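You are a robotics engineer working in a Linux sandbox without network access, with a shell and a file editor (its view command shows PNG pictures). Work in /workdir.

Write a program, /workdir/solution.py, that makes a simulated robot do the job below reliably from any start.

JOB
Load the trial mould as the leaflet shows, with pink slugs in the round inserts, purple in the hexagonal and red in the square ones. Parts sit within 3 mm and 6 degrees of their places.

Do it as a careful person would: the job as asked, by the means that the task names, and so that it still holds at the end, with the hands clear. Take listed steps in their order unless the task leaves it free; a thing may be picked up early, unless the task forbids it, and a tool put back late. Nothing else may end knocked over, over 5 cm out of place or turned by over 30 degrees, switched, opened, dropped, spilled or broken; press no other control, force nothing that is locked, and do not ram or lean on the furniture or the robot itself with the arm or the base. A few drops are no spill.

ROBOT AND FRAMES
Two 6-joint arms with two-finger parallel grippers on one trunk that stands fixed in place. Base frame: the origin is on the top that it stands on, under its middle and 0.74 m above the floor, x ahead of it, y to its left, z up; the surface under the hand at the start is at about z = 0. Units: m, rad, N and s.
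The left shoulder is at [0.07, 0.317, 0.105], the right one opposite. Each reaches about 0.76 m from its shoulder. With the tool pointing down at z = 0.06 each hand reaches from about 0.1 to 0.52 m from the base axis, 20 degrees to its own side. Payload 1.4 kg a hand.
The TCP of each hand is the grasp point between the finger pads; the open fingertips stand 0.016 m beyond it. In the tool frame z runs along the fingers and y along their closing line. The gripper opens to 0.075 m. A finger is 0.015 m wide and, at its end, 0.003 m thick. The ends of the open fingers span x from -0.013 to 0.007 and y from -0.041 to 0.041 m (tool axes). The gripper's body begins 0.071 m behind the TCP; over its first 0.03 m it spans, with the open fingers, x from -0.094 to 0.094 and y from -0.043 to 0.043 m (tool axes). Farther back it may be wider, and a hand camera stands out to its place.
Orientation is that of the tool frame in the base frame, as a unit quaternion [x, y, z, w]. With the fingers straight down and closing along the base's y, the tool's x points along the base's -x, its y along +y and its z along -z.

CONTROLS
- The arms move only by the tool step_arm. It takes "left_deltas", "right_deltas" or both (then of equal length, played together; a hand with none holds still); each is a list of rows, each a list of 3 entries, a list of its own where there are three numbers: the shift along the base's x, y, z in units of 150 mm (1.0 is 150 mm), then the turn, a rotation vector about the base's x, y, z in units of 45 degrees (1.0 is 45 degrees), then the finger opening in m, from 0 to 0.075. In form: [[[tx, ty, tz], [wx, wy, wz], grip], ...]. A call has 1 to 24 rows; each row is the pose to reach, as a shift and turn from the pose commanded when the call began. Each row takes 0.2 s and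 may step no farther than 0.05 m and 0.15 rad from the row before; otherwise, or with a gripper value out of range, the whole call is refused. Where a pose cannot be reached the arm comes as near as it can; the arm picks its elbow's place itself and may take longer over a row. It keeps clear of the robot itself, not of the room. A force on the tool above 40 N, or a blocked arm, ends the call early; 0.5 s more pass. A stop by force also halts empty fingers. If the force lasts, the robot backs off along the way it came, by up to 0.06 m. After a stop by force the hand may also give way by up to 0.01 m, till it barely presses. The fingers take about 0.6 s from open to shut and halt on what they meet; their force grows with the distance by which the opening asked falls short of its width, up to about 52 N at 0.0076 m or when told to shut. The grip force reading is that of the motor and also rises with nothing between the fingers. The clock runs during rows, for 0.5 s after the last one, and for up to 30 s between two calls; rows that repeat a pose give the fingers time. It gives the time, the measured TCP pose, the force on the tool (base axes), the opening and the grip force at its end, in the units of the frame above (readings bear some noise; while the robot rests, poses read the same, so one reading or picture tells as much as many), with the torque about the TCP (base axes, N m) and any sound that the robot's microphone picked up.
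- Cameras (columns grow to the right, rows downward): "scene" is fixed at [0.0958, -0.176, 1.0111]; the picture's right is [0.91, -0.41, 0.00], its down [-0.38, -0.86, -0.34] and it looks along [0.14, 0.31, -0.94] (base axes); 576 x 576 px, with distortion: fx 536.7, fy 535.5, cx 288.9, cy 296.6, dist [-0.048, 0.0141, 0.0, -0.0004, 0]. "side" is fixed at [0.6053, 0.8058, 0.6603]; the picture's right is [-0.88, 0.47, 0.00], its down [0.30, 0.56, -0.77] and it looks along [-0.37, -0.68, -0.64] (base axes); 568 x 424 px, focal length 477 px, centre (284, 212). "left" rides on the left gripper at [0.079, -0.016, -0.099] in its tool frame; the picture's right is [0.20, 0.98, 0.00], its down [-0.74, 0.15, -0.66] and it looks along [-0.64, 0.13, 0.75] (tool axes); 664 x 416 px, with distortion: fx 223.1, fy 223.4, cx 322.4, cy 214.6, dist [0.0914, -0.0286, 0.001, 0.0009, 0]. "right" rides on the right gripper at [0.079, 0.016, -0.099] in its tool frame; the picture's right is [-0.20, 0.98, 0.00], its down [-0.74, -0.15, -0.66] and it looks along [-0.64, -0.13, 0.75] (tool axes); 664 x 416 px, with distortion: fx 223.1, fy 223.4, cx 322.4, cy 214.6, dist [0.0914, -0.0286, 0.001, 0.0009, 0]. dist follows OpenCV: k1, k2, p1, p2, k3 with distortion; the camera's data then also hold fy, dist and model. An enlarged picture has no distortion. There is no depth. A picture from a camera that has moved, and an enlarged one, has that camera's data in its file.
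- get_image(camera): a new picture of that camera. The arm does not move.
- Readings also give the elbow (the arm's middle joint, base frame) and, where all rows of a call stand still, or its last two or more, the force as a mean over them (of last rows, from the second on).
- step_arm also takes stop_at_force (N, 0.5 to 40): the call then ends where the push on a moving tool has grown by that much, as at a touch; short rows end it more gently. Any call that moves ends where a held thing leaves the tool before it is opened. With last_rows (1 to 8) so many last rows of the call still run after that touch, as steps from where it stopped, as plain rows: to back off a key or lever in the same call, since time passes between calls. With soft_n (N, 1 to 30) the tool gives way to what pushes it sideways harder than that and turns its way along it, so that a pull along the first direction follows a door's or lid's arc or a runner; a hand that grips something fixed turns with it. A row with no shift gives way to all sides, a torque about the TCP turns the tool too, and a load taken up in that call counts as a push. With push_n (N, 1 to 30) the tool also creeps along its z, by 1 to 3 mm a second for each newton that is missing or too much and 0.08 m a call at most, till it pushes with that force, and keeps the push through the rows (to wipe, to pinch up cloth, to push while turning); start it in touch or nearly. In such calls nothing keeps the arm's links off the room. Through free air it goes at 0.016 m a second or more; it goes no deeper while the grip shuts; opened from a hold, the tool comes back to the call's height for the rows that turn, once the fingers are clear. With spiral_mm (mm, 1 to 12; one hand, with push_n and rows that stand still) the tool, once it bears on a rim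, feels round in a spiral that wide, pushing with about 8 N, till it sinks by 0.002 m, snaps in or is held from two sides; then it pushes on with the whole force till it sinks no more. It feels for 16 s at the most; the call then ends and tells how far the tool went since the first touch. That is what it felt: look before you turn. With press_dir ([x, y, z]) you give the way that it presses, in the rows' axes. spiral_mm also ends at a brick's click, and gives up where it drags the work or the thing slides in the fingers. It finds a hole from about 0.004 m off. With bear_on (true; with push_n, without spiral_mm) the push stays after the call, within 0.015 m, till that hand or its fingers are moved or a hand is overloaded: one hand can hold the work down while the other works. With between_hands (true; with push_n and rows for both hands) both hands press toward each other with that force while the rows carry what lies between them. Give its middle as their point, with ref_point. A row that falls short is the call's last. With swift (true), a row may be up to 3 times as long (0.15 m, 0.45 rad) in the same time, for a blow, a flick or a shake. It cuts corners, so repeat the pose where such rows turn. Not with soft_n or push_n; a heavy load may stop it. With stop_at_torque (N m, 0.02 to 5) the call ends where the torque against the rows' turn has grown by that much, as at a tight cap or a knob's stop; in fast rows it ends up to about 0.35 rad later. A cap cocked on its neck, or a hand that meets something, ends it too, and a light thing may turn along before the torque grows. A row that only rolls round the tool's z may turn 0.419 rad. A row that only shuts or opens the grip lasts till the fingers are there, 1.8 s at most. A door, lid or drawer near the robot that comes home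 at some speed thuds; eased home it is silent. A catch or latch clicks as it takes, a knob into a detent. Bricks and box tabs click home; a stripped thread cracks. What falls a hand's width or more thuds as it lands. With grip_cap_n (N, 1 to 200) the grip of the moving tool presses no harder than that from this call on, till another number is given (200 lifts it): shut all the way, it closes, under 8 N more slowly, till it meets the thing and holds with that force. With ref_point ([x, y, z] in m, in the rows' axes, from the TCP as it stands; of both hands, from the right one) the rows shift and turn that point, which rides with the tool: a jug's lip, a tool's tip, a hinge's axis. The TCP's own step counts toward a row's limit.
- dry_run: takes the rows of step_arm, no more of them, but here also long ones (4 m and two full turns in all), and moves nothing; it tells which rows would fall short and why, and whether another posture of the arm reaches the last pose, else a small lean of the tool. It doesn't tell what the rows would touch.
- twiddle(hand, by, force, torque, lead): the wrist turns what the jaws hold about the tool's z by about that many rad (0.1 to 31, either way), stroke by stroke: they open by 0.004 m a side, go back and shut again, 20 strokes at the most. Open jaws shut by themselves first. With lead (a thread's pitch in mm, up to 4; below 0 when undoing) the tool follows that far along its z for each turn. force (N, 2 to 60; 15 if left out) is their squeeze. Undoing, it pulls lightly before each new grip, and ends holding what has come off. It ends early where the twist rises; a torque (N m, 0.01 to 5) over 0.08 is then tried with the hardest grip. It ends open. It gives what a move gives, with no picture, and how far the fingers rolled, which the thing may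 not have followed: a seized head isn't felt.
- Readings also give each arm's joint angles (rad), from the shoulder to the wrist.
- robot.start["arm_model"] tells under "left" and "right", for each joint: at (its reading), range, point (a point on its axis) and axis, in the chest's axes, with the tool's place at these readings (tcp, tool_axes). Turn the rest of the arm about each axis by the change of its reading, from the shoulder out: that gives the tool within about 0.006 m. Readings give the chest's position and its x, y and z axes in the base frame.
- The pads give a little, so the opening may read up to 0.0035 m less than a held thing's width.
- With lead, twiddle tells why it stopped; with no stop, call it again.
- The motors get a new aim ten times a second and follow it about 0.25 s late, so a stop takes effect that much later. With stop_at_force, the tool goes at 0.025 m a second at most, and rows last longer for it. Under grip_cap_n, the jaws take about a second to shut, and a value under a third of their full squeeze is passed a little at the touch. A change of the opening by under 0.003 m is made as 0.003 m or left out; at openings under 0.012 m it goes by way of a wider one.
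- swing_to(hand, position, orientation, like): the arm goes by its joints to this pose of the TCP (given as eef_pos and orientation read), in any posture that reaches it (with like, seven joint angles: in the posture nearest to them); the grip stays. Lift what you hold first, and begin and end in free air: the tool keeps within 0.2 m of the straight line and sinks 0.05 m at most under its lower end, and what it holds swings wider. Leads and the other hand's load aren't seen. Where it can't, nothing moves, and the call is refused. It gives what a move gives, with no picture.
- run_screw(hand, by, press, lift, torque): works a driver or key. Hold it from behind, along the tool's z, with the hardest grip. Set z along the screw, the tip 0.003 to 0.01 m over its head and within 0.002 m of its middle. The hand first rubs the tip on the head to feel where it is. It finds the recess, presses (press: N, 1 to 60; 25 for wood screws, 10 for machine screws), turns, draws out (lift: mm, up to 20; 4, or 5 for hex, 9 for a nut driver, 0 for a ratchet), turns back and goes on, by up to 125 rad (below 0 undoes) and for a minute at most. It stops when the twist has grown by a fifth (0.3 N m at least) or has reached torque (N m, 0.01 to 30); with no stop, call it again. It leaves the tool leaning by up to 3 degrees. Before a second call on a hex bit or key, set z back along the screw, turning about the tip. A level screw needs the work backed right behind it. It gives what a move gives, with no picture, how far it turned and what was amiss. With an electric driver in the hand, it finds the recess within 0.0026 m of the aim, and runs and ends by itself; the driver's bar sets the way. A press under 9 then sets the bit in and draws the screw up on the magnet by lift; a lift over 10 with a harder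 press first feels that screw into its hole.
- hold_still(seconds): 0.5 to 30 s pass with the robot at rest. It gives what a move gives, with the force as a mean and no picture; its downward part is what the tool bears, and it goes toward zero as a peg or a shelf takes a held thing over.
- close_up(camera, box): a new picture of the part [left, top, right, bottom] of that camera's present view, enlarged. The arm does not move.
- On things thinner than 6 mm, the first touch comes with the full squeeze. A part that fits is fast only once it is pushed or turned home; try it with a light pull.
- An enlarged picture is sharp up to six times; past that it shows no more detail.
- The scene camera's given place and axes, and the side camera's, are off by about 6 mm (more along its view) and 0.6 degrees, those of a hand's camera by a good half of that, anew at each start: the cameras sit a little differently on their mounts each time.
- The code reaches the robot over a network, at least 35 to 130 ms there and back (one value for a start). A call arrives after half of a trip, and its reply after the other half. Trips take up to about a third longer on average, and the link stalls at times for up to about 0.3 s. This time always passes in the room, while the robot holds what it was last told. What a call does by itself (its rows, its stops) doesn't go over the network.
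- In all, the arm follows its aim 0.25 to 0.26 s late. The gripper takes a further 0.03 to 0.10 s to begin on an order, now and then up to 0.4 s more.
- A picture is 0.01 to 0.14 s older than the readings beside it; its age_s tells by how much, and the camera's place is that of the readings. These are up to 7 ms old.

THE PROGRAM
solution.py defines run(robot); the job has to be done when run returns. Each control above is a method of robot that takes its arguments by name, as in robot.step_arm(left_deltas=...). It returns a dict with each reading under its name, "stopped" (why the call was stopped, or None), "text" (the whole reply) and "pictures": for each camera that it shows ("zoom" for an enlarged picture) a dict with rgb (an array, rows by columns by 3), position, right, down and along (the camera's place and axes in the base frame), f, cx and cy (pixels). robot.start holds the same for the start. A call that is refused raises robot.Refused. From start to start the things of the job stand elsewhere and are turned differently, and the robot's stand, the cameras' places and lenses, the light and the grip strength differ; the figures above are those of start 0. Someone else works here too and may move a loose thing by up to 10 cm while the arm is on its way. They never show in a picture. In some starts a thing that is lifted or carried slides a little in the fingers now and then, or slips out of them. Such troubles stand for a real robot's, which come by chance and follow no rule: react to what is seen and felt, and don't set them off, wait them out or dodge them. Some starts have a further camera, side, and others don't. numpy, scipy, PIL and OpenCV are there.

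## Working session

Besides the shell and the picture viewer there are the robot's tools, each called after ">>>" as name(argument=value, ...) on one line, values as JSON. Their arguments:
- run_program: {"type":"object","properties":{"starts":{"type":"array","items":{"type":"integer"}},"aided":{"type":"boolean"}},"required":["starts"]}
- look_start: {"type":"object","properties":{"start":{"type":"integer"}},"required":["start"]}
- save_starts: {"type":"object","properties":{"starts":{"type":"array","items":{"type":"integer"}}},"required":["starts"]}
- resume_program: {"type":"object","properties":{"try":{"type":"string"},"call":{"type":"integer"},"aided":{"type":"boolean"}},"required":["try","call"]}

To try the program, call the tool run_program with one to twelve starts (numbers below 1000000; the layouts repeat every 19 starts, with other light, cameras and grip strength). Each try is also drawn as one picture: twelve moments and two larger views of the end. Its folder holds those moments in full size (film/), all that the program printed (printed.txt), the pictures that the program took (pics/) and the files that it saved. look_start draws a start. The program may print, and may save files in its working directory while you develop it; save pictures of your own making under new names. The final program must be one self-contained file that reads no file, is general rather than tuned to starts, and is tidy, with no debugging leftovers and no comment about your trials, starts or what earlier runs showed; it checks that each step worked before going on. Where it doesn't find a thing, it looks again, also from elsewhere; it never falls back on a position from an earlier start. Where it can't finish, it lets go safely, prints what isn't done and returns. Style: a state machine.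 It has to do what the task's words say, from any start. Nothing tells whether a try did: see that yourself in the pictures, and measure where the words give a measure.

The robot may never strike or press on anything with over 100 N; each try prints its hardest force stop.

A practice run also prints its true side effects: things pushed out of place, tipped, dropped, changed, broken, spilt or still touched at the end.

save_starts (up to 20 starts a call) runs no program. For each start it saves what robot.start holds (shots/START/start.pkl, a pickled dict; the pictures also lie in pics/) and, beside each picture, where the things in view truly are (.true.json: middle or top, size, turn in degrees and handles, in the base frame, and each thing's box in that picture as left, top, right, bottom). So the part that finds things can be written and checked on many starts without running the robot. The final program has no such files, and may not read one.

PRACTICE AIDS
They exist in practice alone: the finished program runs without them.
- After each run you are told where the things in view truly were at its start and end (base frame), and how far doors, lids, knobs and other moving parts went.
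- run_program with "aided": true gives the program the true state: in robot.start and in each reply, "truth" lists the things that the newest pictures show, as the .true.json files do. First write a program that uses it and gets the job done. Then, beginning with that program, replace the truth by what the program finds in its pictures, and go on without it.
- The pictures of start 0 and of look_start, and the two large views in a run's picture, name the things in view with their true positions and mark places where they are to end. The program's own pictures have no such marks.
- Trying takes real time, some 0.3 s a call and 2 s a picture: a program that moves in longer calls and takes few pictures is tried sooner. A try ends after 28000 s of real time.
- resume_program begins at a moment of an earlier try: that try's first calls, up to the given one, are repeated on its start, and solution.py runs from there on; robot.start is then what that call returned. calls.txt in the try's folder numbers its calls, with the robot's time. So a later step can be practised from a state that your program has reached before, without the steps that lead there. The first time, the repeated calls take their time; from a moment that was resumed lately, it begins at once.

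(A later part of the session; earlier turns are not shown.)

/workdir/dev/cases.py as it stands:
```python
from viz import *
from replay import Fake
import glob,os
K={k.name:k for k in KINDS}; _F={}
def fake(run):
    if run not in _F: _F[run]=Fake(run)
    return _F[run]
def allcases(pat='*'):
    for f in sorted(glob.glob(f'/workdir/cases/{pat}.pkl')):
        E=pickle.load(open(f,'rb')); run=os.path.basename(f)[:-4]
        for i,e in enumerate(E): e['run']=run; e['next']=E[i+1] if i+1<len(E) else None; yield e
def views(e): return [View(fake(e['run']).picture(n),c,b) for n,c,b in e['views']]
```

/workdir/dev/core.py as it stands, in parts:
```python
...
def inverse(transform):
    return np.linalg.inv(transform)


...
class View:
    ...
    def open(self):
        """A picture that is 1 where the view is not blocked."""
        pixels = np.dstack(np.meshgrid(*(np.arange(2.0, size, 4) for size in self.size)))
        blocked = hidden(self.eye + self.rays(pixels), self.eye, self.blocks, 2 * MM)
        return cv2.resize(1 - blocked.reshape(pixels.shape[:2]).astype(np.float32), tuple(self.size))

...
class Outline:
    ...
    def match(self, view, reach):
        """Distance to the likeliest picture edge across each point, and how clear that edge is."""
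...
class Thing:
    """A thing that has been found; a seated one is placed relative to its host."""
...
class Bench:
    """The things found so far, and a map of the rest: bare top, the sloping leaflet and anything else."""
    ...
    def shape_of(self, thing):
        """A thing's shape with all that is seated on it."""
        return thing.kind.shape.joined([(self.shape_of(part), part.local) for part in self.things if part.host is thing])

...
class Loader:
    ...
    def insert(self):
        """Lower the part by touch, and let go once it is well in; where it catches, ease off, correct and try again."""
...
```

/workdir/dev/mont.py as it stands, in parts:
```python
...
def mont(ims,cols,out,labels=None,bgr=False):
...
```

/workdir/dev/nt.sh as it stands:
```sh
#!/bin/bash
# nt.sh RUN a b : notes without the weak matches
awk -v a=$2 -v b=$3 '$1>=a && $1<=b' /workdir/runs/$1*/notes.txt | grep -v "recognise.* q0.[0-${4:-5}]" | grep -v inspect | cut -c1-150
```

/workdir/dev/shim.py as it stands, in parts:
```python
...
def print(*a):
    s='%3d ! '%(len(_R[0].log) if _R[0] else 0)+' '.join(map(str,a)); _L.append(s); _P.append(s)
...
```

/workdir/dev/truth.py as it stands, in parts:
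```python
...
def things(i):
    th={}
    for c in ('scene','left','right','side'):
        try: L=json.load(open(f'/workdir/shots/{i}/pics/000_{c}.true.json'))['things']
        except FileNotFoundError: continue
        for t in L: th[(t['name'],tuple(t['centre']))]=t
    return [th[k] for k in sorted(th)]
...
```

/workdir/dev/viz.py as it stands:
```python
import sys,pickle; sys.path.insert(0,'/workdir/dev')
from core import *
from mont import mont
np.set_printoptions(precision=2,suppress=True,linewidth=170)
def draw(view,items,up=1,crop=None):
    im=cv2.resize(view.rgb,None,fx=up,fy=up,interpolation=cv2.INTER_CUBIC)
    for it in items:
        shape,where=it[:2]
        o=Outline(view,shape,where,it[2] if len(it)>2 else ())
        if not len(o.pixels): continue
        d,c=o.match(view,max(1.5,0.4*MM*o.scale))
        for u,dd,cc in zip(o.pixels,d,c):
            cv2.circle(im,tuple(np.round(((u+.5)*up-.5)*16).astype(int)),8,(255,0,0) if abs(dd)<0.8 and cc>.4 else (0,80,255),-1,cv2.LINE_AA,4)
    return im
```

```bash
cd /workdir && cat dev/src/e_view.py dev/src/c_shapes.py
```

```text
# ---------------------------------------------------------------------------- pictures and fitting

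class View:
    """A picture with its lens, the camera's pose and the blocks that hide parts of the scene."""

    def __init__(self, picture, camera, blocks=()):
        self.picture, self.rgb, self.camera, self.blocks = picture, picture["rgb"], camera, list(blocks)
        self.size = np.array(self.rgb.shape[1::-1])
        self.focal = np.array([picture["f"], picture.get("fy", picture["f"])])
        self.centre = np.array([picture["cx"], picture["cy"]]) - 0.5
        self.distortion = np.array(picture.get("dist", np.zeros(5)), float)
        self.tone = cv2.GaussianBlur(self.rgb.astype(np.float32) / 255, (0, 0), 0.7)
        self.hsv = cv2.cvtColor(self.tone, cv2.COLOR_RGB2HSV)
        self.fields = {}

    @property
    def eye(self):
        return self.camera[:3, 3]

    def project(self, points):
        local = (np.asarray(points) - self.eye) @ self.camera[:3, :3]
        depth = np.maximum(local[..., 2], 1e-4)
        x, y = local[..., 0] / depth, local[..., 1] / depth
        k1, k2, p1, p2, k3 = self.distortion
        square = np.minimum(x * x + y * y, 3.0)
        gain = 1 + square * (k1 + square * (k2 + square * k3))
        return np.stack([x * gain + 2 * p1 * x * y + p2 * (square + 2 * x * x),
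                         y * gain + p1 * (square + 2 * y * y) + 2 * p2 * x * y], -1) * self.focal + self.centre

    def rays(self, pixels):
        ideal = cv2.undistortPoints(((np.reshape(pixels, (-1, 1, 2)) - self.centre) / self.focal),
                                    np.eye(3), self.distortion)[:, 0]
        return unit(np.column_stack([ideal, np.ones(len(ideal))])) @ self.camera[:3, :3].T

    def on_plane(self, pixels, z):
        rays = self.rays(pixels)
        return self.eye + rays * ((z - self.eye[2]) / np.minimum(rays[:, 2], -1e-3))[:, None]

    def inside(self, pixels, border=3):
        return ((pixels > border) & (pixels < self.size - 1 - border)).all(-1)

    def sees(self, points, blocks=()):
        return self.inside(self.project(points)) & ~hidden(points, self.eye, self.blocks + list(blocks), 1 * MM)

    def scale_at(self, point):
        """Pixels per metre at a point."""
        return self.focal[0] / max((point - self.eye) @ self.camera[:3, 2], 0.03)

    @staticmethod
    def sample(image, pixels):
        pixels = pixels.astype(np.float32)
        return cv2.remap(image, pixels[..., 0], pixels[..., 1], cv2.INTER_LINEAR, borderMode=cv2.BORDER_REPLICATE)

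    def tint(self, colour):
        """A picture that is 1 where this one has the colour, else 0."""
        hue, saturation, value = np.moveaxis(self.hsv, -1, 0)
        return np.any([((hue - first) % 360 <= last - first) & (saturation >= pale) & (saturation <= rich)
                       & (value >= dark) & (value <= bright)
                       for (first, last), (pale, rich), (dark, bright) in COLOURS[colour]], 0).astype(np.float32)

    @cached_property
    def open(self):
        """A picture that is 1 where the view is not blocked."""
        pixels = np.dstack(np.meshgrid(*(np.arange(2.0, size, 4) for size in self.size)))
        blocked = hidden(self.eye + self.rays(pixels), self.eye, self.blocks, 2 * MM)
        return cv2.resize(1 - blocked.reshape(pixels.shape[:2]).astype(np.float32), tuple(self.size))

    def from_above(self, colour, points):
        """How much of a colour a grid of points shows, and which of them are in view."""
        pixels = self.project(points)
        return self.sample(self.tint(colour), pixels), (self.sample(self.open, pixels) > 0.9) & self.inside(pixels)

    def share(self, kind, where, blocks=()):
        """The share of what is in view of a thing that has its colour."""
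        corners = self.project(apply(where, kind.shape.points))
        pixels = np.dstack(np.meshgrid(*np.linspace(corners.min(0), corners.max(0), 40).T))
        rays = self.rays(pixels)
        shown = self.inside(pixels).ravel() & (first_hit(self.eye, rays, placed(kind.shape.blocks, where))
                                               < first_hit(self.eye, rays, self.blocks + list(blocks), 0.5 * MM))
        return self.sample(self.tint(kind.colour), pixels).ravel()[shown].sum() / max(shown.sum(), 1)

    def edge_field(self, blur):
        """Edge strength as a vector at twice the edge normal's angle, spread over about blur pixels."""
        level = max(0, round(2 * np.log2(max(blur, 1))))
        if not self.fields:
            gx, gy = (cv2.Sobel(np.sqrt(self.tone), cv2.CV_32F, *order) / 8 for order in ((1, 0), (0, 1)))
            doubled = np.dstack([(gx * gx - gy * gy).sum(2), 2 * (gx * gy).sum(2)])
            power = length(doubled)[..., None]
            self.fields[None] = doubled / (power + 0.02 ** 2)
        if level not in self.fields:
            self.fields[level] = cv2.GaussianBlur(self.fields[None], (0, 0), 2 ** (level / 2))
        return self.fields[level]


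class Outline:
    """The visible edge points of a shape at some pose in a view, and how they move with the pose."""

    def __init__(self, view, shape, where, blocks=()):
        eye = apply(inverse(where), view.eye)
        points, tangents, weights = shape.edges_facing(eye)
        keep = ~hidden(points + 2 * MM * unit(eye - points), eye, shape.blocks, -0.1 * MM)
        self.whole = weights[keep].sum()
        keep[keep] = view.sees(apply(where, points[keep]), blocks)
        points, tangents, self.weights = points[keep], tangents[keep], weights[keep]
        world = apply(where, points)
        self.pixels = view.project(world)
        slide = np.stack([view.project(world + 1e-5 * axis) - self.pixels for axis in where[:3, :3].T], -1) / 1e-5
        self.motion = np.concatenate([slide, np.cross((points - shape.middle)[:, None], slide)], -1)
        run = np.einsum("nij,nj->ni", slide, tangents)
        self.scale = view.scale_at(apply(where, shape.middle))
        self.weights = self.weights * np.minimum(length(run) / self.scale, 1)
        self.along = unit(run)
        self.across = self.along[:, ::-1] * [1, -1]

    def overlap(self, other):
        """The share of this outline that runs along another."""
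        offsets = (other.pixels - self.pixels[:, None]) / self.scale
        shared = ((np.abs(self.along @ other.along.T) > 0.95) & (length(offsets) < 3 * MM)
                  & (np.abs((offsets * other.across).sum(-1)) < 1.2 * MM))
        return self.weights[shared.any(1)].sum() / max(self.weights.sum(), MM)

    def support(self, view, steps, blur):
        """Mean edge support after each of many small changes of pose."""
        every = max(1, len(self.pixels) // 150)
        across, weights = self.across[::every], self.weights[::every]
        moved = self.pixels[::every] + (steps @ self.motion[::every].reshape(-1, 6).T).reshape(len(steps), -1, 2)
        doubled = np.column_stack([across[:, 0] ** 2 - across[:, 1] ** 2, 2 * across[:, 0] * across[:, 1]])
        values = view.sample(view.edge_field(blur), moved) * view.inside(moved, 0)[..., None]
        return values.reshape(len(steps), -1) @ (doubled * weights[:, None]).ravel() / weights.sum()

    def match(self, view, reach):
        """Distance to the likeliest picture edge across each point, and how clear that edge is."""
        offsets = np.arange(-reach - 1.5, reach + 1.51, 0.5)
        line = self.pixels[:, None] + offsets[:, None] * self.across[:, None]
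        profile = sum(view.sample(view.tone, line + k * self.along[:, None]) for k in (-1.2, 0, 1.2)) / 3
        slope = length((profile[:, 3:] - profile[:, :-3]) / np.sqrt(profile.mean(1, keepdims=True) + 0.01)) / 3
        offsets = offsets[1:-2] + 0.25
        peaks = (slope[:, 1:-1] >= slope[:, :-2]) & (slope[:, 1:-1] > slope[:, 2:])
        appeal = peaks * np.sqrt(slope[:, 1:-1]) * np.exp(-(offsets[1:-1] / reach) ** 2)
        rows, best = np.arange(len(slope)), appeal.argmax(1) + 1
        left, top, right = (slope[rows, best + k] for k in (-1, 0, 1))
        distance = offsets[best] + np.clip(0.25 * (left - right) / np.minimum(left - 2 * top + right, -1e-9), -0.5, 0.5)
        return distance, top ** 2 / (top ** 2 + 0.015 ** 2) * (appeal.max(1) > 0)


@dataclass
class Fit:
    """A fitted pose: the share of edges found, the share and length of those in view, and the information gained."""
    where: np.ndarray
    quality: float = 0.0
    seen: float = 0.0
    extent: float = 0.0
    information: np.ndarray = field(default_factory=lambda: np.zeros((6, 6)))

    @property
    def merit(self):
        """The length of edge that is found beyond what chance would give."""
        return (self.quality - 0.3) * self.extent


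def spread(shift, rise, lean, yaw):
    """Standard deviations of a pose along and about the base axes, from mm and degrees."""
    return np.array([shift * MM, shift * MM, rise * MM, lean * DEG, lean * DEG, yaw * DEG]) + 1e-6


def own_axes(where):
    """The matrix that takes a step in a pose's own axes to the base axes."""
    return np.kron(np.eye(2), where[:3, :3])


def refine(views, shape, start, prior, sigma, blocks=(), reaches=(2.0, 1.2, 0.7, 0.5, 0.4)):
    """Pull a shape's edges on to those in the pictures, looking less far (mm) in each round."""
    where, stiffness = start, own_axes(prior).T @ np.diag(sigma ** -2) @ own_axes(prior)
    for reach in reaches:
        slopes, distances, weights, widths, seen = [], [], [], [], 0.0
        for view in views:
            outline = Outline(view, shape, where, blocks)
            if len(outline.pixels) < 8:
                continue
            pixels = max(reach * MM * outline.scale, 1.5)
            distance, clarity = outline.match(view, pixels)
            noise = np.hypot(0.35, 0.08 * MM * outline.scale)
            slopes.append(np.einsum("ni,nij->nj", outline.across, outline.motion) / noise)
            distances.append(distance / noise)
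            weights.append(np.column_stack([outline.weights, clarity]))
            widths.append(np.full(len(distance), max(0.3 * pixels / noise, 1.0)))
            seen = max(seen, outline.weights.sum() / outline.whole)
        if not slopes:
            return Fit(where)
        slopes, distances, weights, widths = map(np.concatenate, (slopes, distances, weights, widths))
        drift, step = step_between(prior, where, shape.middle), np.zeros(6)
        for _ in range(5):
            trust = weights.prod(1) / (4 * MM) / (1 + ((distances - slopes @ step) / widths) ** 2) ** 1.5
            information = slopes.T @ (slopes * trust[:, None])
            step = np.linalg.solve(information + stiffness, slopes.T @ (trust * distances) - stiffness @ drift)
        where = nudged(where, step, shape.middle)
    found = weights.prod(1) * np.exp(-0.5 * ((distances - slopes @ step) / 2.0) ** 2)
    return Fit(where, found.sum() / weights[:, 0].sum(), seen, weights[:, 0].sum(), information)


def locate(views, shape, guesses, sigma, blocks=(), tries=600):
    """Best fit of a shape near any of the guessed poses, each uncertain by sigma."""
    random, view, leads = np.random.default_rng(0), views[0], []
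    play = max(sigma[:3].max(), sigma[3:5].max() * shape.radius / 2)
    for guess in guesses:
        outline = Outline(view, shape, guess, blocks)
        if len(outline.pixels) < 8:
            continue
        steps, size = np.zeros((1, 6)), 1.0
        while True:
            blur = max(0.4 * size * play, 0.5 * MM) * outline.scale
            steps = np.vstack([steps, steps[random.integers(len(steps), size=tries)]
                               + random.normal(size=(tries, 6)) * sigma * size])
            score = outline.support(view, steps @ own_axes(guess), blur) * np.exp(-0.02 * ((steps / sigma) ** 2).sum(1))
            steps, size = steps[np.argsort(-score)[:12]], size / 2
            if size * play < 0.4 * MM:
                break
        leads.append((score.max(), nudged(guess, steps[0] @ own_axes(guess), shape.middle), guess))
    leads.sort(key=lambda lead: -lead[0])
    fits = [refine(views, shape, start, guess, sigma, blocks) for _, start, guess in leads[:3 + len(leads) // 8]]
    return max(fits, key=lambda fit: fit.merit, default=Fit(guesses[0]))


# ---------------------------------------------------------------------------- edge models

ROUND = 48
CONVEX, CONCAVE, SMOOTH = range(3)


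def hull(points):
    """Face planes of the convex hull of some points."""
    return np.unique(ConvexHull(points).equations.round(7), axis=0)


class Loft:
    """A surface through a series of anticlockwise rings of points; a solid one runs from bottom to top."""

    def __init__(self, rings, solid=True, creased=True):
        self.rings, self.solid, self.creased = np.array(rings, float), solid, creased
        self.round = self.rings.shape[1] == ROUND
        following = np.roll(self.rings, -1, 1)
        self.normals = unit(np.cross(following[1:] - self.rings[:-1], self.rings[1:] - following[:-1]))
        self.walls = [k for k in range(len(self.rings) - 1)
                      if solid and self.rings[k + 1, 0, 2] - self.rings[k, 0, 2] > 2 * MM]

    def edges(self, spacing):
        """Rows of point, tangent, the two faces' normals, kind of edge and the length it stands for."""
        rings, normals, rows = self.rings, self.normals, []

        def add(start, end, first, second, kind):
            count = max(1, round(length(end - start) / spacing))
            for share in (np.arange(count) + 0.5) / count:
                rows.append([*(start + share * (end - start)), *unit(end - start), *first, *second,
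                             kind, length(end - start) / count])

        for j in range(rings.shape[1]):
            for k in range(1, len(rings) - 1):
                start, end, below, above = rings[k, j - 1], rings[k, j], normals[k - 1, j - 1], normals[k, j - 1]
                bend = np.cross(below, above) @ unit(end - start)
                add(start, end, below, above, CONCAVE if bend > 0 else CONVEX if self.creased and bend < -0.45 else SMOOTH)
            for k in self.walls:
                add(rings[k, j], rings[k + 1, j], normals[k, j - 1], normals[k, j],
                    CONVEX if self.creased and not self.round else SMOOTH)
        return np.array(rows)

    def blocks(self):
        """The convex pieces that hide what lies behind them."""
        return [hull(self.rings[k:k + 2, ::3 if self.round else 1].reshape(-1, 3)) for k in self.walls]


def lathe(sides, profile, at=(0, 0), longer=0.0, solid=True):
    """A round or polygonal loft; the profile lists (half width, z) in mm."""
    angles = (np.arange(sides) + 0.5) * 2 * np.pi / sides
    x, y = np.array([np.cos(angles), np.sin(angles)]) / (1 if sides == ROUND else np.cos(np.pi / sides))
    return Loft([np.column_stack([half * x + longer * np.sign(x) + at[0], half * y + at[1], np.full(sides, z)]) * MM
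                 for half, z in profile], solid)


def bar(sides, half, low, high, chamfers=(0, 0), longer=0.0):
    """A prism or cylinder, with chamfers at its lower and upper rim."""
    lower, upper = chamfers
    profile = [(0, low), (half - lower, low), (half, low + lower), (half, high - upper), (half - upper, high), (0, high)]
    return lathe(sides, list(dict.fromkeys(profile)), longer=longer)


def hole(sides, half, chamfer, z, at=(0, 0)):
    """The chamfered mouth of a hole in a face at height z."""
    profile = [(half + chamfer + 1, z), (half + chamfer, z), (half, z - chamfer), (half, z - chamfer - 1)]
    return lathe(sides, profile, at, solid=False)


class Shape:
    """A rigid thing made of lofts.  It looks the same after a turn of 1 / symmetry about its z axis."""

    def __init__(self, lofts, symmetry=1, spacing=2 * MM):
        self.lofts, self.symmetry = lofts, symmetry
        self.edges = np.vstack([loft.edges(spacing) for loft in lofts])
        self.blocks = [block for loft in lofts for block in loft.blocks()]
        self.points = np.vstack([loft.rings.reshape(-1, 3) for loft in lofts if loft.solid])
        self.height, self.radius = self.points[:, 2].max(), length(self.points[:, :2]).max()
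        self.middle = np.array([0, 0, self.height / 2])

    @cached_property
    def probes(self):
        """A few points that are spread over the whole shape."""
        points, chosen = np.vstack([self.points, self.edges[:, :3]]), [0]
        for _ in range(40):
            chosen.append(length(points[:, None] - points[chosen]).min(1).argmax())
        return points[chosen]

    def joined(self, parts):
        """This shape together with others, given as pairs of shape and pose."""
        whole = copy(self)
        for shape, where in parts:
            edges = shape.edges.copy()
            edges[:, :12] = (edges[:, :12].reshape(-1, 3) @ where[:3, :3].T).reshape(-1, 12)
            edges[:, :3] += where[:3, 3]
            whole.edges, whole.blocks = np.vstack([whole.edges, edges]), whole.blocks + placed(shape.blocks, where)
        return whole

    def edges_facing(self, eye):
        """Points, tangents and weights of the edges that are turned towards an eye."""
        edges = self.edges
        sight = unit(eye - edges[:, :3])
        first, second = (sight * edges[:, 6:9]).sum(1) > 0, (sight * edges[:, 9:12]).sum(1) > 0
        outline = (first != second) & (edges[:, 12] != CONCAVE)
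        crease = first & second & (edges[:, 12] != SMOOTH)
        sharp = (edges[:, 6:9] * edges[:, 9:12]).sum(1) < 0.3
        weight = np.where(outline, 1.0, np.where(sharp, 0.7, 0.3)) * edges[:, 13]
        keep = outline | crease
        return edges[keep, :3], edges[keep, 3:6], weight[keep]


def first_hit(eye, sights, blocks, margin=0.0):
    """At what multiple of each line of sight it first meets one of some convex blocks, grown by a margin."""
    nearest = np.full(len(sights), np.inf)
    for planes in blocks:
        slope = planes[:, :3] @ sights.T + 1e-12
        crossing = (margin - planes[:, :3] @ eye - planes[:, 3])[:, None] / slope
        enter, leave = np.where(slope < 0, crossing, 0).max(0), np.where(slope > 0, crossing, np.inf).min(0)
        nearest = np.where(enter < leave, np.minimum(nearest, enter), nearest)
    return nearest


def hidden(points, eye, blocks, margin):
    return first_hit(eye, points - eye, blocks, margin) < 1


def placed(blocks, transform):
    return [planes @ inverse(transform) for planes in blocks]
```

```bash
cd /workdir && (time python dev/cap.py 022_start136) 2>&1 | tail -5
```

```text
022_start136 376 740 740

real	2m42.880s
user	4m41.405s
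sys	0m2.270s
```

```bash
cd /workdir && cat > /tmp/v1.py <<'E'
import sys; sys.path.insert(0,'/workdir/dev')
from cases import *
def bench_of(e):
    b=Bench(np.zeros(3)); 
    m=None
    for name,where,host in e['things']:
        t=Thing(K[name],where)
        if name=='mould': m=t
        b.things.append(t)
    for t,(name,where,host) in zip(b.things,e['things']):
        if host and name!='thermometer': t.host=m; t.local=inverse(m.where)@where
    return b,m
if __name__=='__main__':
  ims=[]
  for e in allcases('022_start136'):
    if e['tag']=='sight' and e['n'] in (564,610):
        b,m=bench_of(e); v=views(e)[0]
        ims.append(draw(v,[(b.shape_of(m),e['where'],e['blocks'])],2)); print(e['q'],e['seen'])
  mont(ims,1,'/workdir/pics/tmp.png')
E
python /tmp/v1.py
```

```text
0.43898476494690586 0.0837430985142146
0.495628167834344 0.08164580752269522
```

View /workdir/pics/tmp.png

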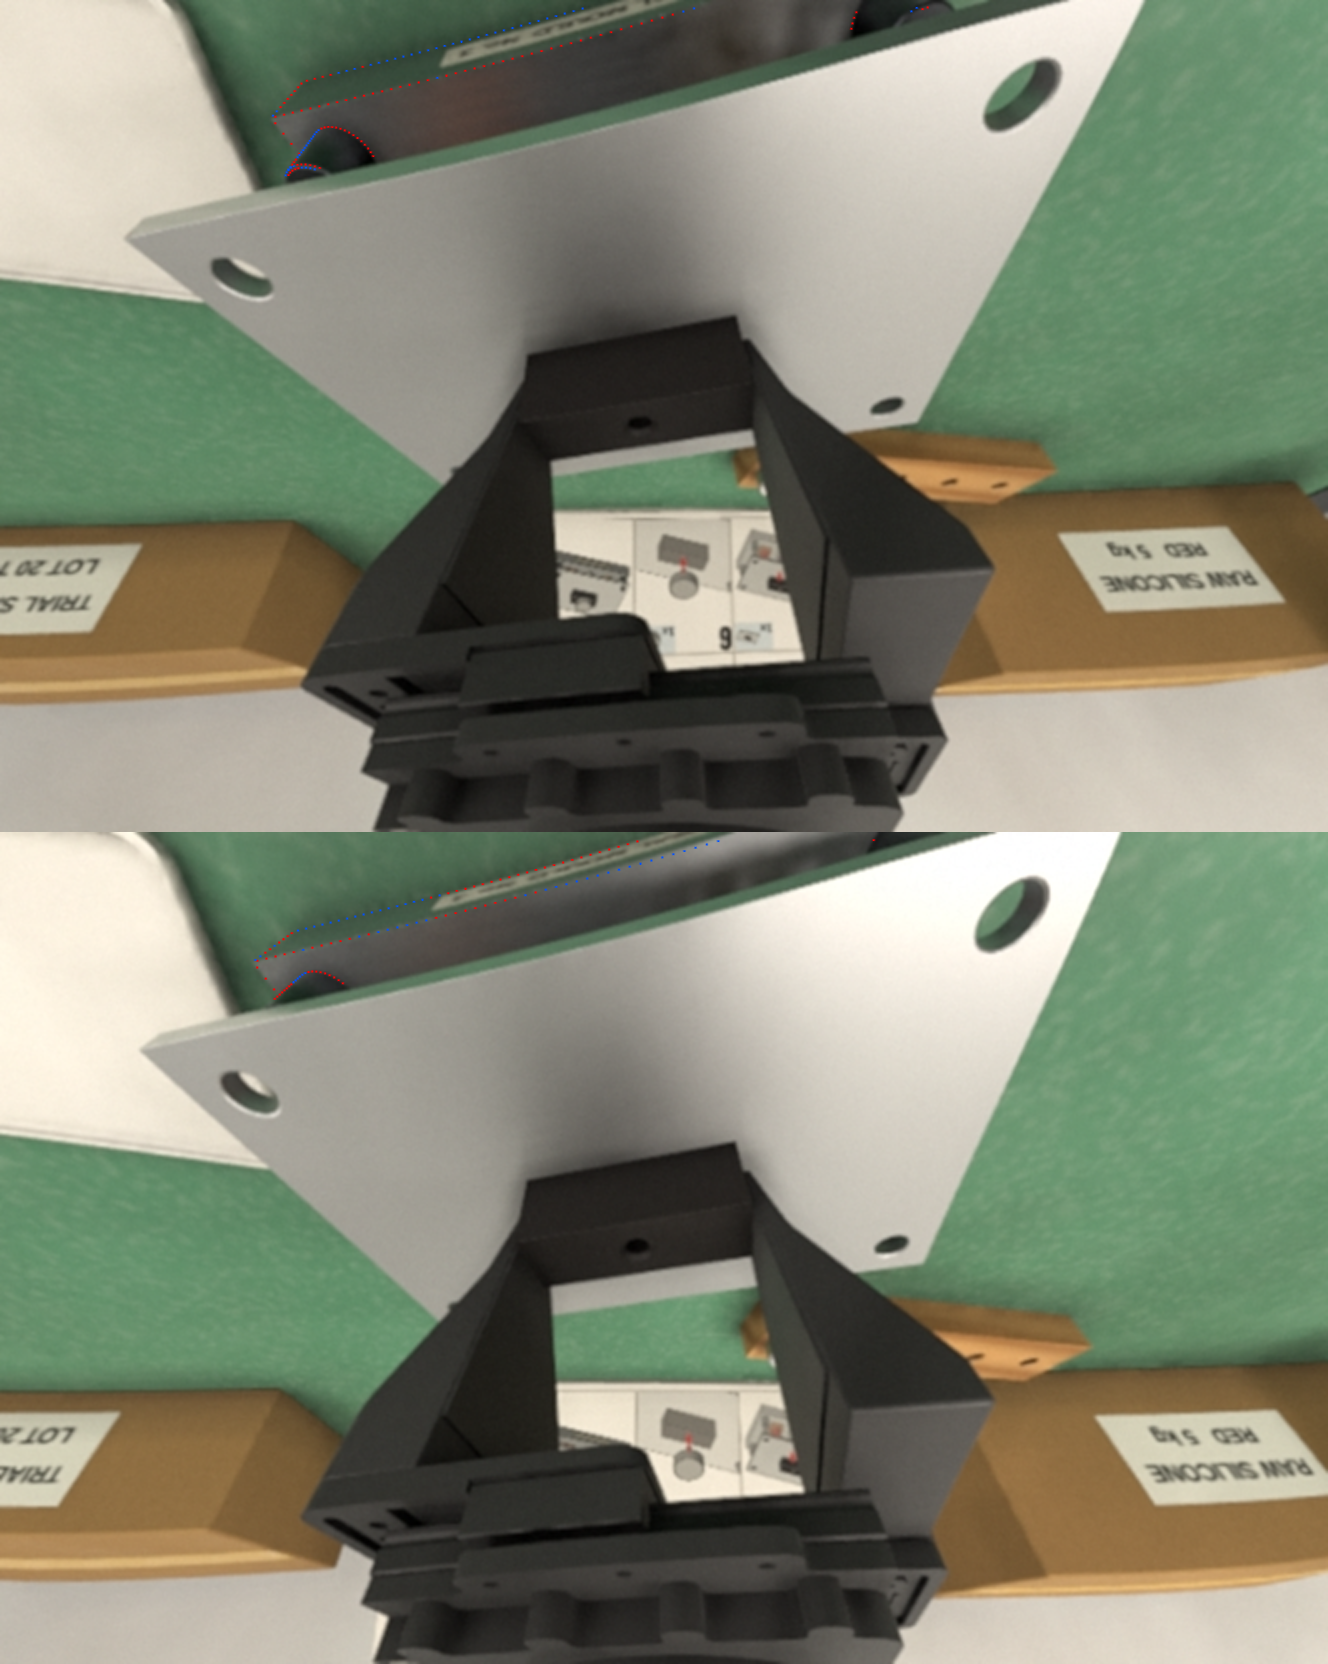

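```bash
cd /workdir && cat > dev/qstat.py <<'E'
"""qstat.py BATCH... : distribution of fit qualities by state, tag and kind"""
import sys,glob,re,numpy as np,collections
D=collections.defaultdict(list)
for b in sys.argv[1:]:
  for f in glob.glob(f'/workdir/runs/{b}*/notes.txt'):
    st=part=''
    for l in open(f):
        m=re.match(r' *\d+ ([A-Z_]+) (.*) t=',l)
        if m: st,part=m.groups(); continue
        m=re.match(r' *(\d+)  (\w+) (.*) q([\d.]+) s([\d.]+) c([\d.]+)',l)
        if m and m[2]!='recognise':
            if m[2]=='inspect' and float(m[4])<0.4: continue
            key=(st,m[2],m[3],(part.split()[-1] if m[2]=='sight' and part else ''))
            D[key].append((float(m[4]),float(m[5]),float(m[6]),f.split('/')[3][-3:]+':'+m[1]))
for k,v in sorted(D.items()):
    v.sort(); q=np.array([x[0] for x in v]); c=np.array([x[2] for x in v])
    print('%-48s n%4d q %.2f %.2f %.2f  c %.2f %.2f'%(' '.join(k),len(v),*np.percentile(q,[0,5,50]),*np.percentile(c,[0,5])),[f'{x[3]}={x[0]}' for x in v[:3]])
E
python dev/qstat.py 022 015
```

```text
ALIGN hold guide pin                             n 180 q 0.67 0.78 0.88  c 0.00 0.00 ['136:462=0.67', '136:520=0.73', '136:514=0.74']
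ALIGN hold hexagonal insert                      n  87 q 0.50 0.74 0.84  c 0.00 0.00 ['128:114=0.5', '136:204=0.63', '141:163=0.72']
ALIGN hold lid                                   n  47 q 0.77 0.79 0.84  c 0.00 0.00 ['127:646=0.77', '143:547=0.79', '127:644=0.79']
ALIGN hold pink slug                             n  86 q 0.83 0.87 0.92  c 0.00 0.00 ['133:289=0.83', '141:319=0.85', '136:383=0.86']
ALIGN hold purple slug                           n  86 q 0.81 0.89 0.94  c 0.00 0.00 ['148:399=0.81', '148:396=0.85', '141:416=0.85']
ALIGN hold red slug                              n  90 q 0.80 0.86 0.91  c 0.00 0.00 ['148:353=0.8', '141:298=0.84', '114:524=0.85']
ALIGN hold round insert                          n  90 q 0.73 0.84 0.89  c 0.00 0.00 ['127:232=0.73', '127:325=0.79', '141:189=0.81']
ALIGN hold square insert                         n  89 q 0.74 0.84 0.90  c 0.00 0.00 ['141:260=0.74', '141:263=0.8', '141:266=0.82']
ALIGN hold thermometer                           n  40 q 0.81 0.86 0.89  c 0.00 0.00 ['148:582=0.81', '125:617=0.83', '127:668=0.86']
ALIGN sight lid thermometer                      n  40 q 0.78 0.81 0.88  c 0.00 0.00 ['127:668=0.78', '142:568=0.8', '127:671=0.81']
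ALIGN sight mould insert                         n 266 q 0.61 0.68 0.74  c 0.00 0.00 ['127:232=0.61', '127:229=0.65', '125:256=0.66']
ALIGN sight mould lid                            n  47 q 0.44 0.50 0.69  c 0.00 0.00 ['136:564=0.44', '136:656=0.49', '136:610=0.5']
ALIGN sight mould pin                            n 180 q 0.59 0.64 0.69  c 0.00 0.00 ['136:486=0.59', '127:532=0.6', '136:483=0.6']
ALIGN sight mould slug                           n 262 q 0.57 0.63 0.69  c 0.00 0.00 ['132:348=0.57', '127:484=0.59', '148:399=0.6']
CALIBRATE learn mould                            n 154 q 0.64 0.70 0.75  c 0.00 0.00 ['141:26=0.64', '127:7=0.66', '138:17=0.68']
CARRY hold guide pin                             n  80 q 0.66 0.79 0.89  c 0.00 0.00 ['136:455=0.66', '114:674=0.76', '148:451=0.76']
CARRY hold hexagonal insert                      n  41 q 0.61 0.69 0.79  c 0.00 0.00 ['138:142=0.61', '138:192=0.69', '127:127=0.69']
CARRY hold lid                                   n  24 q 0.34 0.68 0.77  c 0.00 0.00 ['125:555=0.34', '127:641=0.68', '143:542=0.69']
CARRY hold pink slug                             n  40 q 0.84 0.85 0.89  c 0.00 0.00 ['136:304=0.84', '141:315=0.85', '127:408=0.85']
CARRY hold purple slug                           n  40 q 0.84 0.88 0.93  c 0.00 0.00 ['141:411=0.84', '148:392=0.87', '133:259=0.88']
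CARRY hold red slug                              n  40 q 0.90 0.91 0.93  c 0.00 0.00 ['141:362=0.9', '128:384=0.91', '133:236=0.91']
CARRY hold round insert                          n  41 q 0.84 0.85 0.91  c 0.00 0.00 ['127:225=0.84', '127:318=0.84', '136:250=0.85']
CARRY hold square insert                         n  43 q 0.39 0.83 0.90  c 0.00 0.00 ['144:236=0.39', '141:253=0.72', '115:240=0.83']
CARRY hold thermometer                           n  19 q 0.83 0.85 0.87  c 0.00 0.00 ['141:587=0.83', '127:664=0.85', '128:603=0.85']
CHECK check guide pin                            n  80 q 0.73 0.76 0.86  c 0.00 0.00 ['136:467=0.73', '141:530=0.73', '116:481=0.75']
CHECK check hexagonal insert                     n  39 q 0.69 0.71 0.80  c 0.00 0.00 ['143:176=0.69', '138:205=0.71', '136:214=0.71']
CHECK check lid                                  n  23 q 0.78 0.79 0.88  c 0.00 0.00 ['136:618=0.78', '136:664=0.79', '127:652=0.82']
CHECK check pink slug                            n  40 q 0.80 0.81 0.85  c 0.00 0.00 ['141:399=0.8', '127:420=0.81', '127:467=0.81']
CHECK check purple slug                          n  40 q 0.73 0.77 0.83  c 0.00 0.00 ['127:515=0.73', '127:445=0.75', '141:352=0.77']
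CHECK check red slug                             n  40 q 0.77 0.79 0.84  c 0.00 0.00 ['141:304=0.77', '132:380=0.78', '127:360=0.79']
CHECK check round insert                         n  40 q 0.76 0.79 0.87  c 0.00 0.00 ['127:333=0.76', '133:223=0.77', '114:225=0.79']
CHECK check square insert                        n  41 q 0.74 0.80 0.88  c 0.00 0.00 ['132:210=0.74', '144:279=0.78', '141:278=0.8']
CHECK check thermometer                          n  19 q 0.68 0.71 0.83  c 0.00 0.00 ['144:651=0.68', '139:623=0.71', '143:576=0.71']
PICK pick guide pin                              n 148 q 0.73 0.75 0.84  c 0.28 0.45 ['127:563=0.73', '136:448=0.73', '127:592=0.73']
PICK pick hexagonal insert                       n 130 q 0.05 0.70 0.81  c 0.00 0.55 ['128:194=0.05', '117:493=0.68', '117:335=0.69']
PICK pick lid                                    n  48 q 0.72 0.74 0.80  c 0.82 0.85 ['127:636=0.72', '138:546=0.73', '136:693=0.74']
PICK pick pink slug                              n  83 q 0.28 0.75 0.85  c 0.00 0.97 ['118:380=0.28', '118:303=0.72', '142:361=0.73']
PICK pick purple slug                            n  83 q 0.33 0.86 0.89  c 0.00 0.87 ['127:366=0.33', '148:387=0.83', '141:335=0.85']
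PICK pick red slug                               n  89 q 0.84 0.86 0.91  c 0.72 0.93 ['141:356=0.84', '127:471=0.86', '141:282=0.86']
PICK pick round insert                           n  86 q 0.04 0.76 0.82  c 0.00 0.65 ['138:211=0.04', '127:309=0.74', '136:245=0.74']
PICK pick square insert                          n  89 q 0.73 0.79 0.86  c 0.66 0.72 ['132:233=0.73', '138:162=0.74', '114:87=0.77']
PICK pick thermometer                            n  40 q 0.34 0.63 0.72  c 0.69 0.72 ['124:555=0.34', '124:1032=0.47', '138:566=0.64']
REVIEW inspect guide pin                         n  96 q 0.68 0.77 0.85  c 0.33 0.48 ['127:625=0.68', '141:546=0.75', '142:521=0.75']
REVIEW inspect hexagonal insert                  n 116 q 0.40 0.42 0.75  c 0.71 0.83 ['118:191=0.4', '128:154=0.4', '117:616=0.41']
REVIEW inspect lid                               n  30 q 0.40 0.40 0.75  c 0.57 0.58 ['114:792=0.4', '136:682=0.4', '125:542=0.4']
REVIEW inspect pink slug                         n  69 q 0.40 0.43 0.86  c 0.00 0.00 ['118:398=0.4', '114:327=0.41', '114:258=0.42']
REVIEW inspect purple slug                       n  53 q 0.40 0.42 0.83  c 0.00 0.00 ['114:252=0.4', '114:444=0.4', '114:406=0.41']
REVIEW inspect red slug                          n  71 q 0.40 0.42 0.80  c 0.00 0.00 ['114:300=0.4', '114:416=0.4', '114:492=0.4']
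REVIEW inspect round insert                      n 128 q 0.40 0.40 0.86  c 0.00 0.00 ['117:244=0.4', '138:225=0.4', '117:154=0.4']
REVIEW inspect square insert                     n 113 q 0.41 0.44 0.84  c 0.00 0.00 ['117:617=0.41', '117:714=0.41', '117:748=0.42']
REVIEW inspect thermometer                       n  19 q 0.74 0.76 0.85  c 0.88 0.90 ['125:629=0.74', '144:655=0.76', '115:555=0.78']
REVIEW sight mould                               n 153 q 0.22 0.62 0.72  c 0.00 0.00 ['124:563=0.22', '124:565=0.28', '124:557=0.28']
SURVEY learn mould                               n 198 q 0.00 0.00 0.76  c 0.00 0.00 ['114:51=0.0', '115:56=0.0', '115:71=0.0']
```

```bash
cd /workdir && dev/nt.sh 022_start132 195 250; echo; grep -E "recognise (thermo|guide|lid|rack|tray)" runs/022_start139/notes.txt | head -60
```

```text
195  grip square insert 0.0279
196 CARRY square insert t=430
197  hold square insert q0.91 s0.64 c0.00 at(291 -137 87.1|0.3) d(0.3 0.7 -0.1|0.2 0.0)
199 ALIGN square insert t=435
201  hold square insert q0.91 s0.64 c0.00 at(284 -405 89.4|0.1) d(0.0 -0.0 -0.0|0.1 -0.0)
201  sight mould q0.74 s0.59 c0.00 at(256 -354 0.3|0.2) d(-0.1 0.5 0.3|0.2 0.3)
201  miss 16.8908
204  hold square insert q0.90 s0.64 c0.00 at(283 -402 33.9|0.9) d(-0.3 0.5 0.3|0.8 0.6)
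204  sight mould q0.74 s0.61 c0.00 at(256 -354 -0.0|0.0) d(0.1 -0.3 -0.0|0.0 0.0)
204  miss 2.1798
206 INSERT square insert t=445
207  left 1.3317 0.2332 0.9059
209 CHECK square insert t=448
210  check square insert q0.74 s0.63 c0.00 at(282 -405 16.9|1.5) d(-2.4 -0.7 2.9|1.5 -0.9)
210 ! CHECK: the square insert is not in its place
210 RECOVER square insert t=449
211 REVIEW  t=450
214  sight mould q0.73 s0.85 c0.00 at(255 -354 -0.1|0.2) d(-1.1 0.6 -0.1|0.2 -0.2)
222  sight mould q0.74 s0.86 c0.00 at(255 -354 0.0|0.2) d(0.1 -0.8 0.2|0.2 0.2)
227  sight mould q0.74 s0.80 c0.00 at(256 -354 -0.2|0.3) d(1.1 0.9 -0.2|0.5 -0.4)
229 CHOOSE  t=465
231  plan seatings 0 5.0 3.7485
231 PICK square insert t=466
233  pick square insert q0.73 s0.63 c0.96 at(282 -404 17.2|1.7) d(0.1 0.5 0.3|0.4 0.2)
235  pick square insert q0.84 s0.60 c0.99 at(284 -404 14.2|0.1) d(2.1 0.1 -3.0|1.6 0.4)
235 CHOOSE  t=503
237  plan seatings 0 10.0 10.0412
237 PICK square insert t=506
240  pick square insert q0.90 s0.86 c0.98 at(174 -106 2.3|0.2) d(2.8 2.3 0.1|0.5 -0.8)
242  pick square insert q0.83 s0.85 c0.95 at(174 -105 2.1|0.3) d(-0.5 0.6 -0.1|0.3 0.3)
245  grip square insert 0.0279
246 CARRY square insert t=535
247  hold square insert q0.88 s0.64 c0.00 at(173 -106 86.1|0.4) d(0.3 0.6 -0.2|0.1 0.0)
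249 ALIGN square insert t=541

 29  recognise lid q0.33 s0.26 c0.58 at(240 -378 2.4|0.5)
 29  recognise lid q0.43 s0.76 c0.79 at(204 -608 -2.5|0.9)
 29  recognise lid q0.75 s0.46 c0.83 at(392 -547 0.4|0.8)
 29  recognise rack q0.86 s0.53 c0.81 at(411 -102 1.3|0.5)
 29  recognise tray q0.63 s0.72 c0.80 at(208 -611 -3.1|0.9)
 29  recognise tray q0.71 s0.52 c0.74 at(397 -552 0.4|0.5)
 48  recognise lid q0.31 s0.38 c0.72 at(220 -383 -0.7|0.7)
 48  recognise lid q0.42 s0.67 c0.82 at(206 -604 -4.0|0.5)
 48  recognise lid q0.71 s0.45 c0.84 at(390 -549 1.5|0.6)
 48  recognise tray q0.68 s0.72 c0.89 at(207 -611 -3.2|0.6)
 59  recognise lid q0.43 s0.39 c0.88 at(220 -374 -0.9|0.8)
 59  recognise lid q0.38 s0.67 c0.90 at(202 -608 -0.5|0.9)
 59  recognise tray q0.76 s0.69 c0.95 at(206 -611 -1.0|0.8)
 69  recognise lid q0.45 s0.65 c0.94 at(207 -607 -3.3|0.8)
 69  recognise lid q0.70 s0.83 c0.86 at(394 -553 1.2|0.5)
 69  recognise tray q0.86 s0.79 c0.95 at(206 -610 0.3|0.9)
 69  recognise tray q0.36 s0.83 c0.83 at(611 -490 0.9|1.3)
 69  recognise tray q0.00 s0.00 c0.00 at(398 -551 -1.1|0.2)
 79  recognise lid q0.70 s0.86 c0.85 at(394 -552 -0.2|0.3)
 79  recognise lid q0.37 s0.75 c0.86 at(626 -253 0.2|0.5)
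 79  recognise tray q0.00 s0.00 c0.00 at(395 -554 -0.3|0.2)
 79  recognise tray q0.42 s0.75 c0.77 at(630 -251 1.6|0.6)
 88  recognise lid q0.46 s0.78 c0.99 at(611 -428 -0.7|0.8)
 88  recognise rack q0.83 s0.90 c0.76 at(417 -102 2.0|1.1)
 88  recognise tray q0.42 s0.76 c0.76 at(608 -429 -0.9|1.0)
 89  recognise thermometer q0.81 s0.91 c0.74 at(398 -203 8.4|0.8)
 90  recognise guide pin q0.89 s0.56 c0.97 at(435 -4 15.1|0.7)
 91  recognise guide pin q0.88 s0.69 c0.94 at(408 -146 13.7|0.6)
 92  recognise guide pin q0.89 s0.57 c0.96 at(417 -99 14.4|0.6)
 99  recognise rack q0.90 s0.72 c0.93 at(416 -100 1.1|1.6)
105  recognise lid q0.22 s0.10 c0.69 at(241 -364 0.6|0.0)
110  recognise lid q0.24 s0.27 c0.45 at(241 -375 0.3|1.0)
110  recognise lid q0.75 s0.63 c0.75 at(390 -551 -2.3|0.4)
110  recognise rack q0.70 s0.43 c0.72 at(398 -189 -0.4|0.4)
415  recognise lid q0.78 s0.95 c0.81 at(391 -549 -2.1|0.5)
415  recognise lid q0.43 s0.32 c0.31 at(246 -362 -1.8|0.1)
415  recognise lid q0.18 s0.67 c0.53 at(389 -436 1.5|0.2)
415  recognise tray q0.61 s0.41 c0.96 at(203 -608 -1.5|1.3)
416  recognise thermometer q0.83 s0.65 c0.71 at(394 -203 7.9|0.6)
417  recognise guide pin q0.20 s0.34 c0.14 at(438 -610 19.2|90.0)
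418  recognise guide pin q0.29 s0.70 c0.95 at(375 -499 18.1|90.1)
419  recognise guide pin q0.31 s0.74 c0.35 at(218 -400 37.9|89.8)
420  recognise guide pin q0.36 s0.13 c1.00 at(403 -565 16.2|90.0)
421  recognise guide pin q0.34 s0.32 c0.94 at(406 -598 18.3|89.9)
424  recognise lid q0.32 s0.94 c0.91 at(203 -602 -2.0|1.6)
424  recognise lid q0.15 s0.18 c0.93 at(224 -363 -0.3|0.2)
424  recognise lid q0.78 s0.37 c0.86 at(388 -550 0.4|0.7)
424  recognise rack q0.86 s0.65 c0.82 at(415 -104 -0.3|0.4)
424  recognise tray q0.68 s0.96 c0.98 at(204 -610 -3.6|0.5)
425  recognise guide pin q0.89 s0.77 c0.97 at(406 -148 13.0|0.3)
426  recognise guide pin q0.18 s0.81 c0.15 at(511 1 8.6|90.0)
427  recognise guide pin q0.90 s0.78 c0.97 at(414 -101 13.2|0.4)
428  recognise guide pin q0.17 s0.81 c0.45 at(540 -59 7.9|90.2)
429  recognise guide pin q0.17 s0.80 c0.40 at(578 -59 9.5|89.9)
432  recognise lid q0.37 s0.65 c0.94 at(200 -609 -1.5|1.2)
432  recognise lid q0.23 s0.22 c0.90 at(219 -371 0.0|0.1)
432  recognise tray q0.75 s0.75 c0.97 at(203 -611 -2.7|0.5)
433  recognise guide pin q0.33 s0.37 c1.00 at(385 -573 17.2|90.0)
434  recognise guide pin q0.24 s0.39 c0.06 at(237 -414 37.0|90.0)
435  recognise guide pin q0.27 s0.26 c0.03 at(223 -322 37.3|90.0)
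```

```bash
cd /workdir && for d in runs/022*; do echo -n "$(basename $d) "; grep -E "recognise thermo" $d/notes.txt | awk '{printf "%s:%s/%s ",$1,$4,$6} END{print ""}' | cut -c1-200; done; dev/nt.sh 022_start144 226 290
```

```text
022_start132 83:q0.85/c0.69 
022_start133 60:q0.86/c0.69 
022_start136 95:q0.80/c0.71 
022_start138 65:q0.82/c0.67 
022_start139 89:q0.81/c0.74 416:q0.83/c0.71 
022_start141 48:q0.82/c0.62 
022_start142 83:q0.85/c0.70 
022_start143 53:q0.88/c0.71 
022_start144 52:q0.82/c0.73 
022_start148 88:q0.80/c0.66 
228  pick square insert q0.93 s0.88 c0.85 at(109 -115 2.6|0.9) d(-2.2 -0.8 -0.8|0.3 -0.9)
230  pick square insert q0.91 s0.86 c0.93 at(109 -117 3.2|1.0) d(-0.3 -1.6 0.6|0.0 0.0)
234  grip square insert 0.0278
235 CARRY square insert t=510
236  hold square insert q0.39 s0.56 c0.00 at(105 -101 113.5|101.7) d(-4.4 15.1 25.8|101.1 20.6)
236 ! CARRY: the square insert cannot be made out in the fingers
236 RECOVER square insert t=528
237 ! RECOVER: the square insert has left the fingers
237 RECOVER square insert t=531
239 REVIEW  t=532
242  sight mould q0.70 s0.86 c0.00 at(201 -361 -0.2|0.2) d(0.4 -1.6 -0.2|0.2 -0.3)
251  sight mould q0.73 s0.90 c0.00 at(203 -360 0.2|0.2) d(1.2 0.9 0.4|0.0 0.5)
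253 CHOOSE  t=544
253 SEARCH square insert t=544
257  recognise square insert q0.88 s0.78 c0.77 at(113 -117 17.3|89.8)
257  echoes 0.0
257 CHOOSE  t=562
261  plan seatings 0 45.0 44.8532
261 PICK square insert t=566
263  pick square insert q0.84 s0.90 c0.98 at(113 -117 17.5|89.5) d(-0.1 -0.2 0.2|0.6 -0.5)
265  pick square insert q0.86 s0.82 c0.81 at(114 -118 17.6|89.6) d(1.2 -1.5 0.0|0.2 0.2)
269  grip square insert 0.0278
270 CARRY square insert t=592
271  hold square insert q0.86 s0.62 c0.00 at(113 -121 103.5|89.2) d(-0.0 -0.8 -0.2|0.4 -0.3)
271 SET_DOWN square insert t=592
278 CHECK square insert t=608
279  check square insert q0.78 s0.77 c0.00 at(263 -104 0.7|0.7) d(3.5 -2.0 -6.6|13.9 -0.6)
279 CHOOSE  t=620
281  plan seatings 0 10.0 10.1642
281 PICK square insert t=623
283  pick square insert q0.92 s0.88 c0.98 at(265 -101 3.5|0.9) d(1.9 2.4 2.8|1.5 -0.3)
285  pick square insert q0.83 s0.84 c0.97 at(264 -102 2.9|0.8) d(-0.8 -0.8 -0.5|0.1 0.1)
290  grip square insert 0.0278
```

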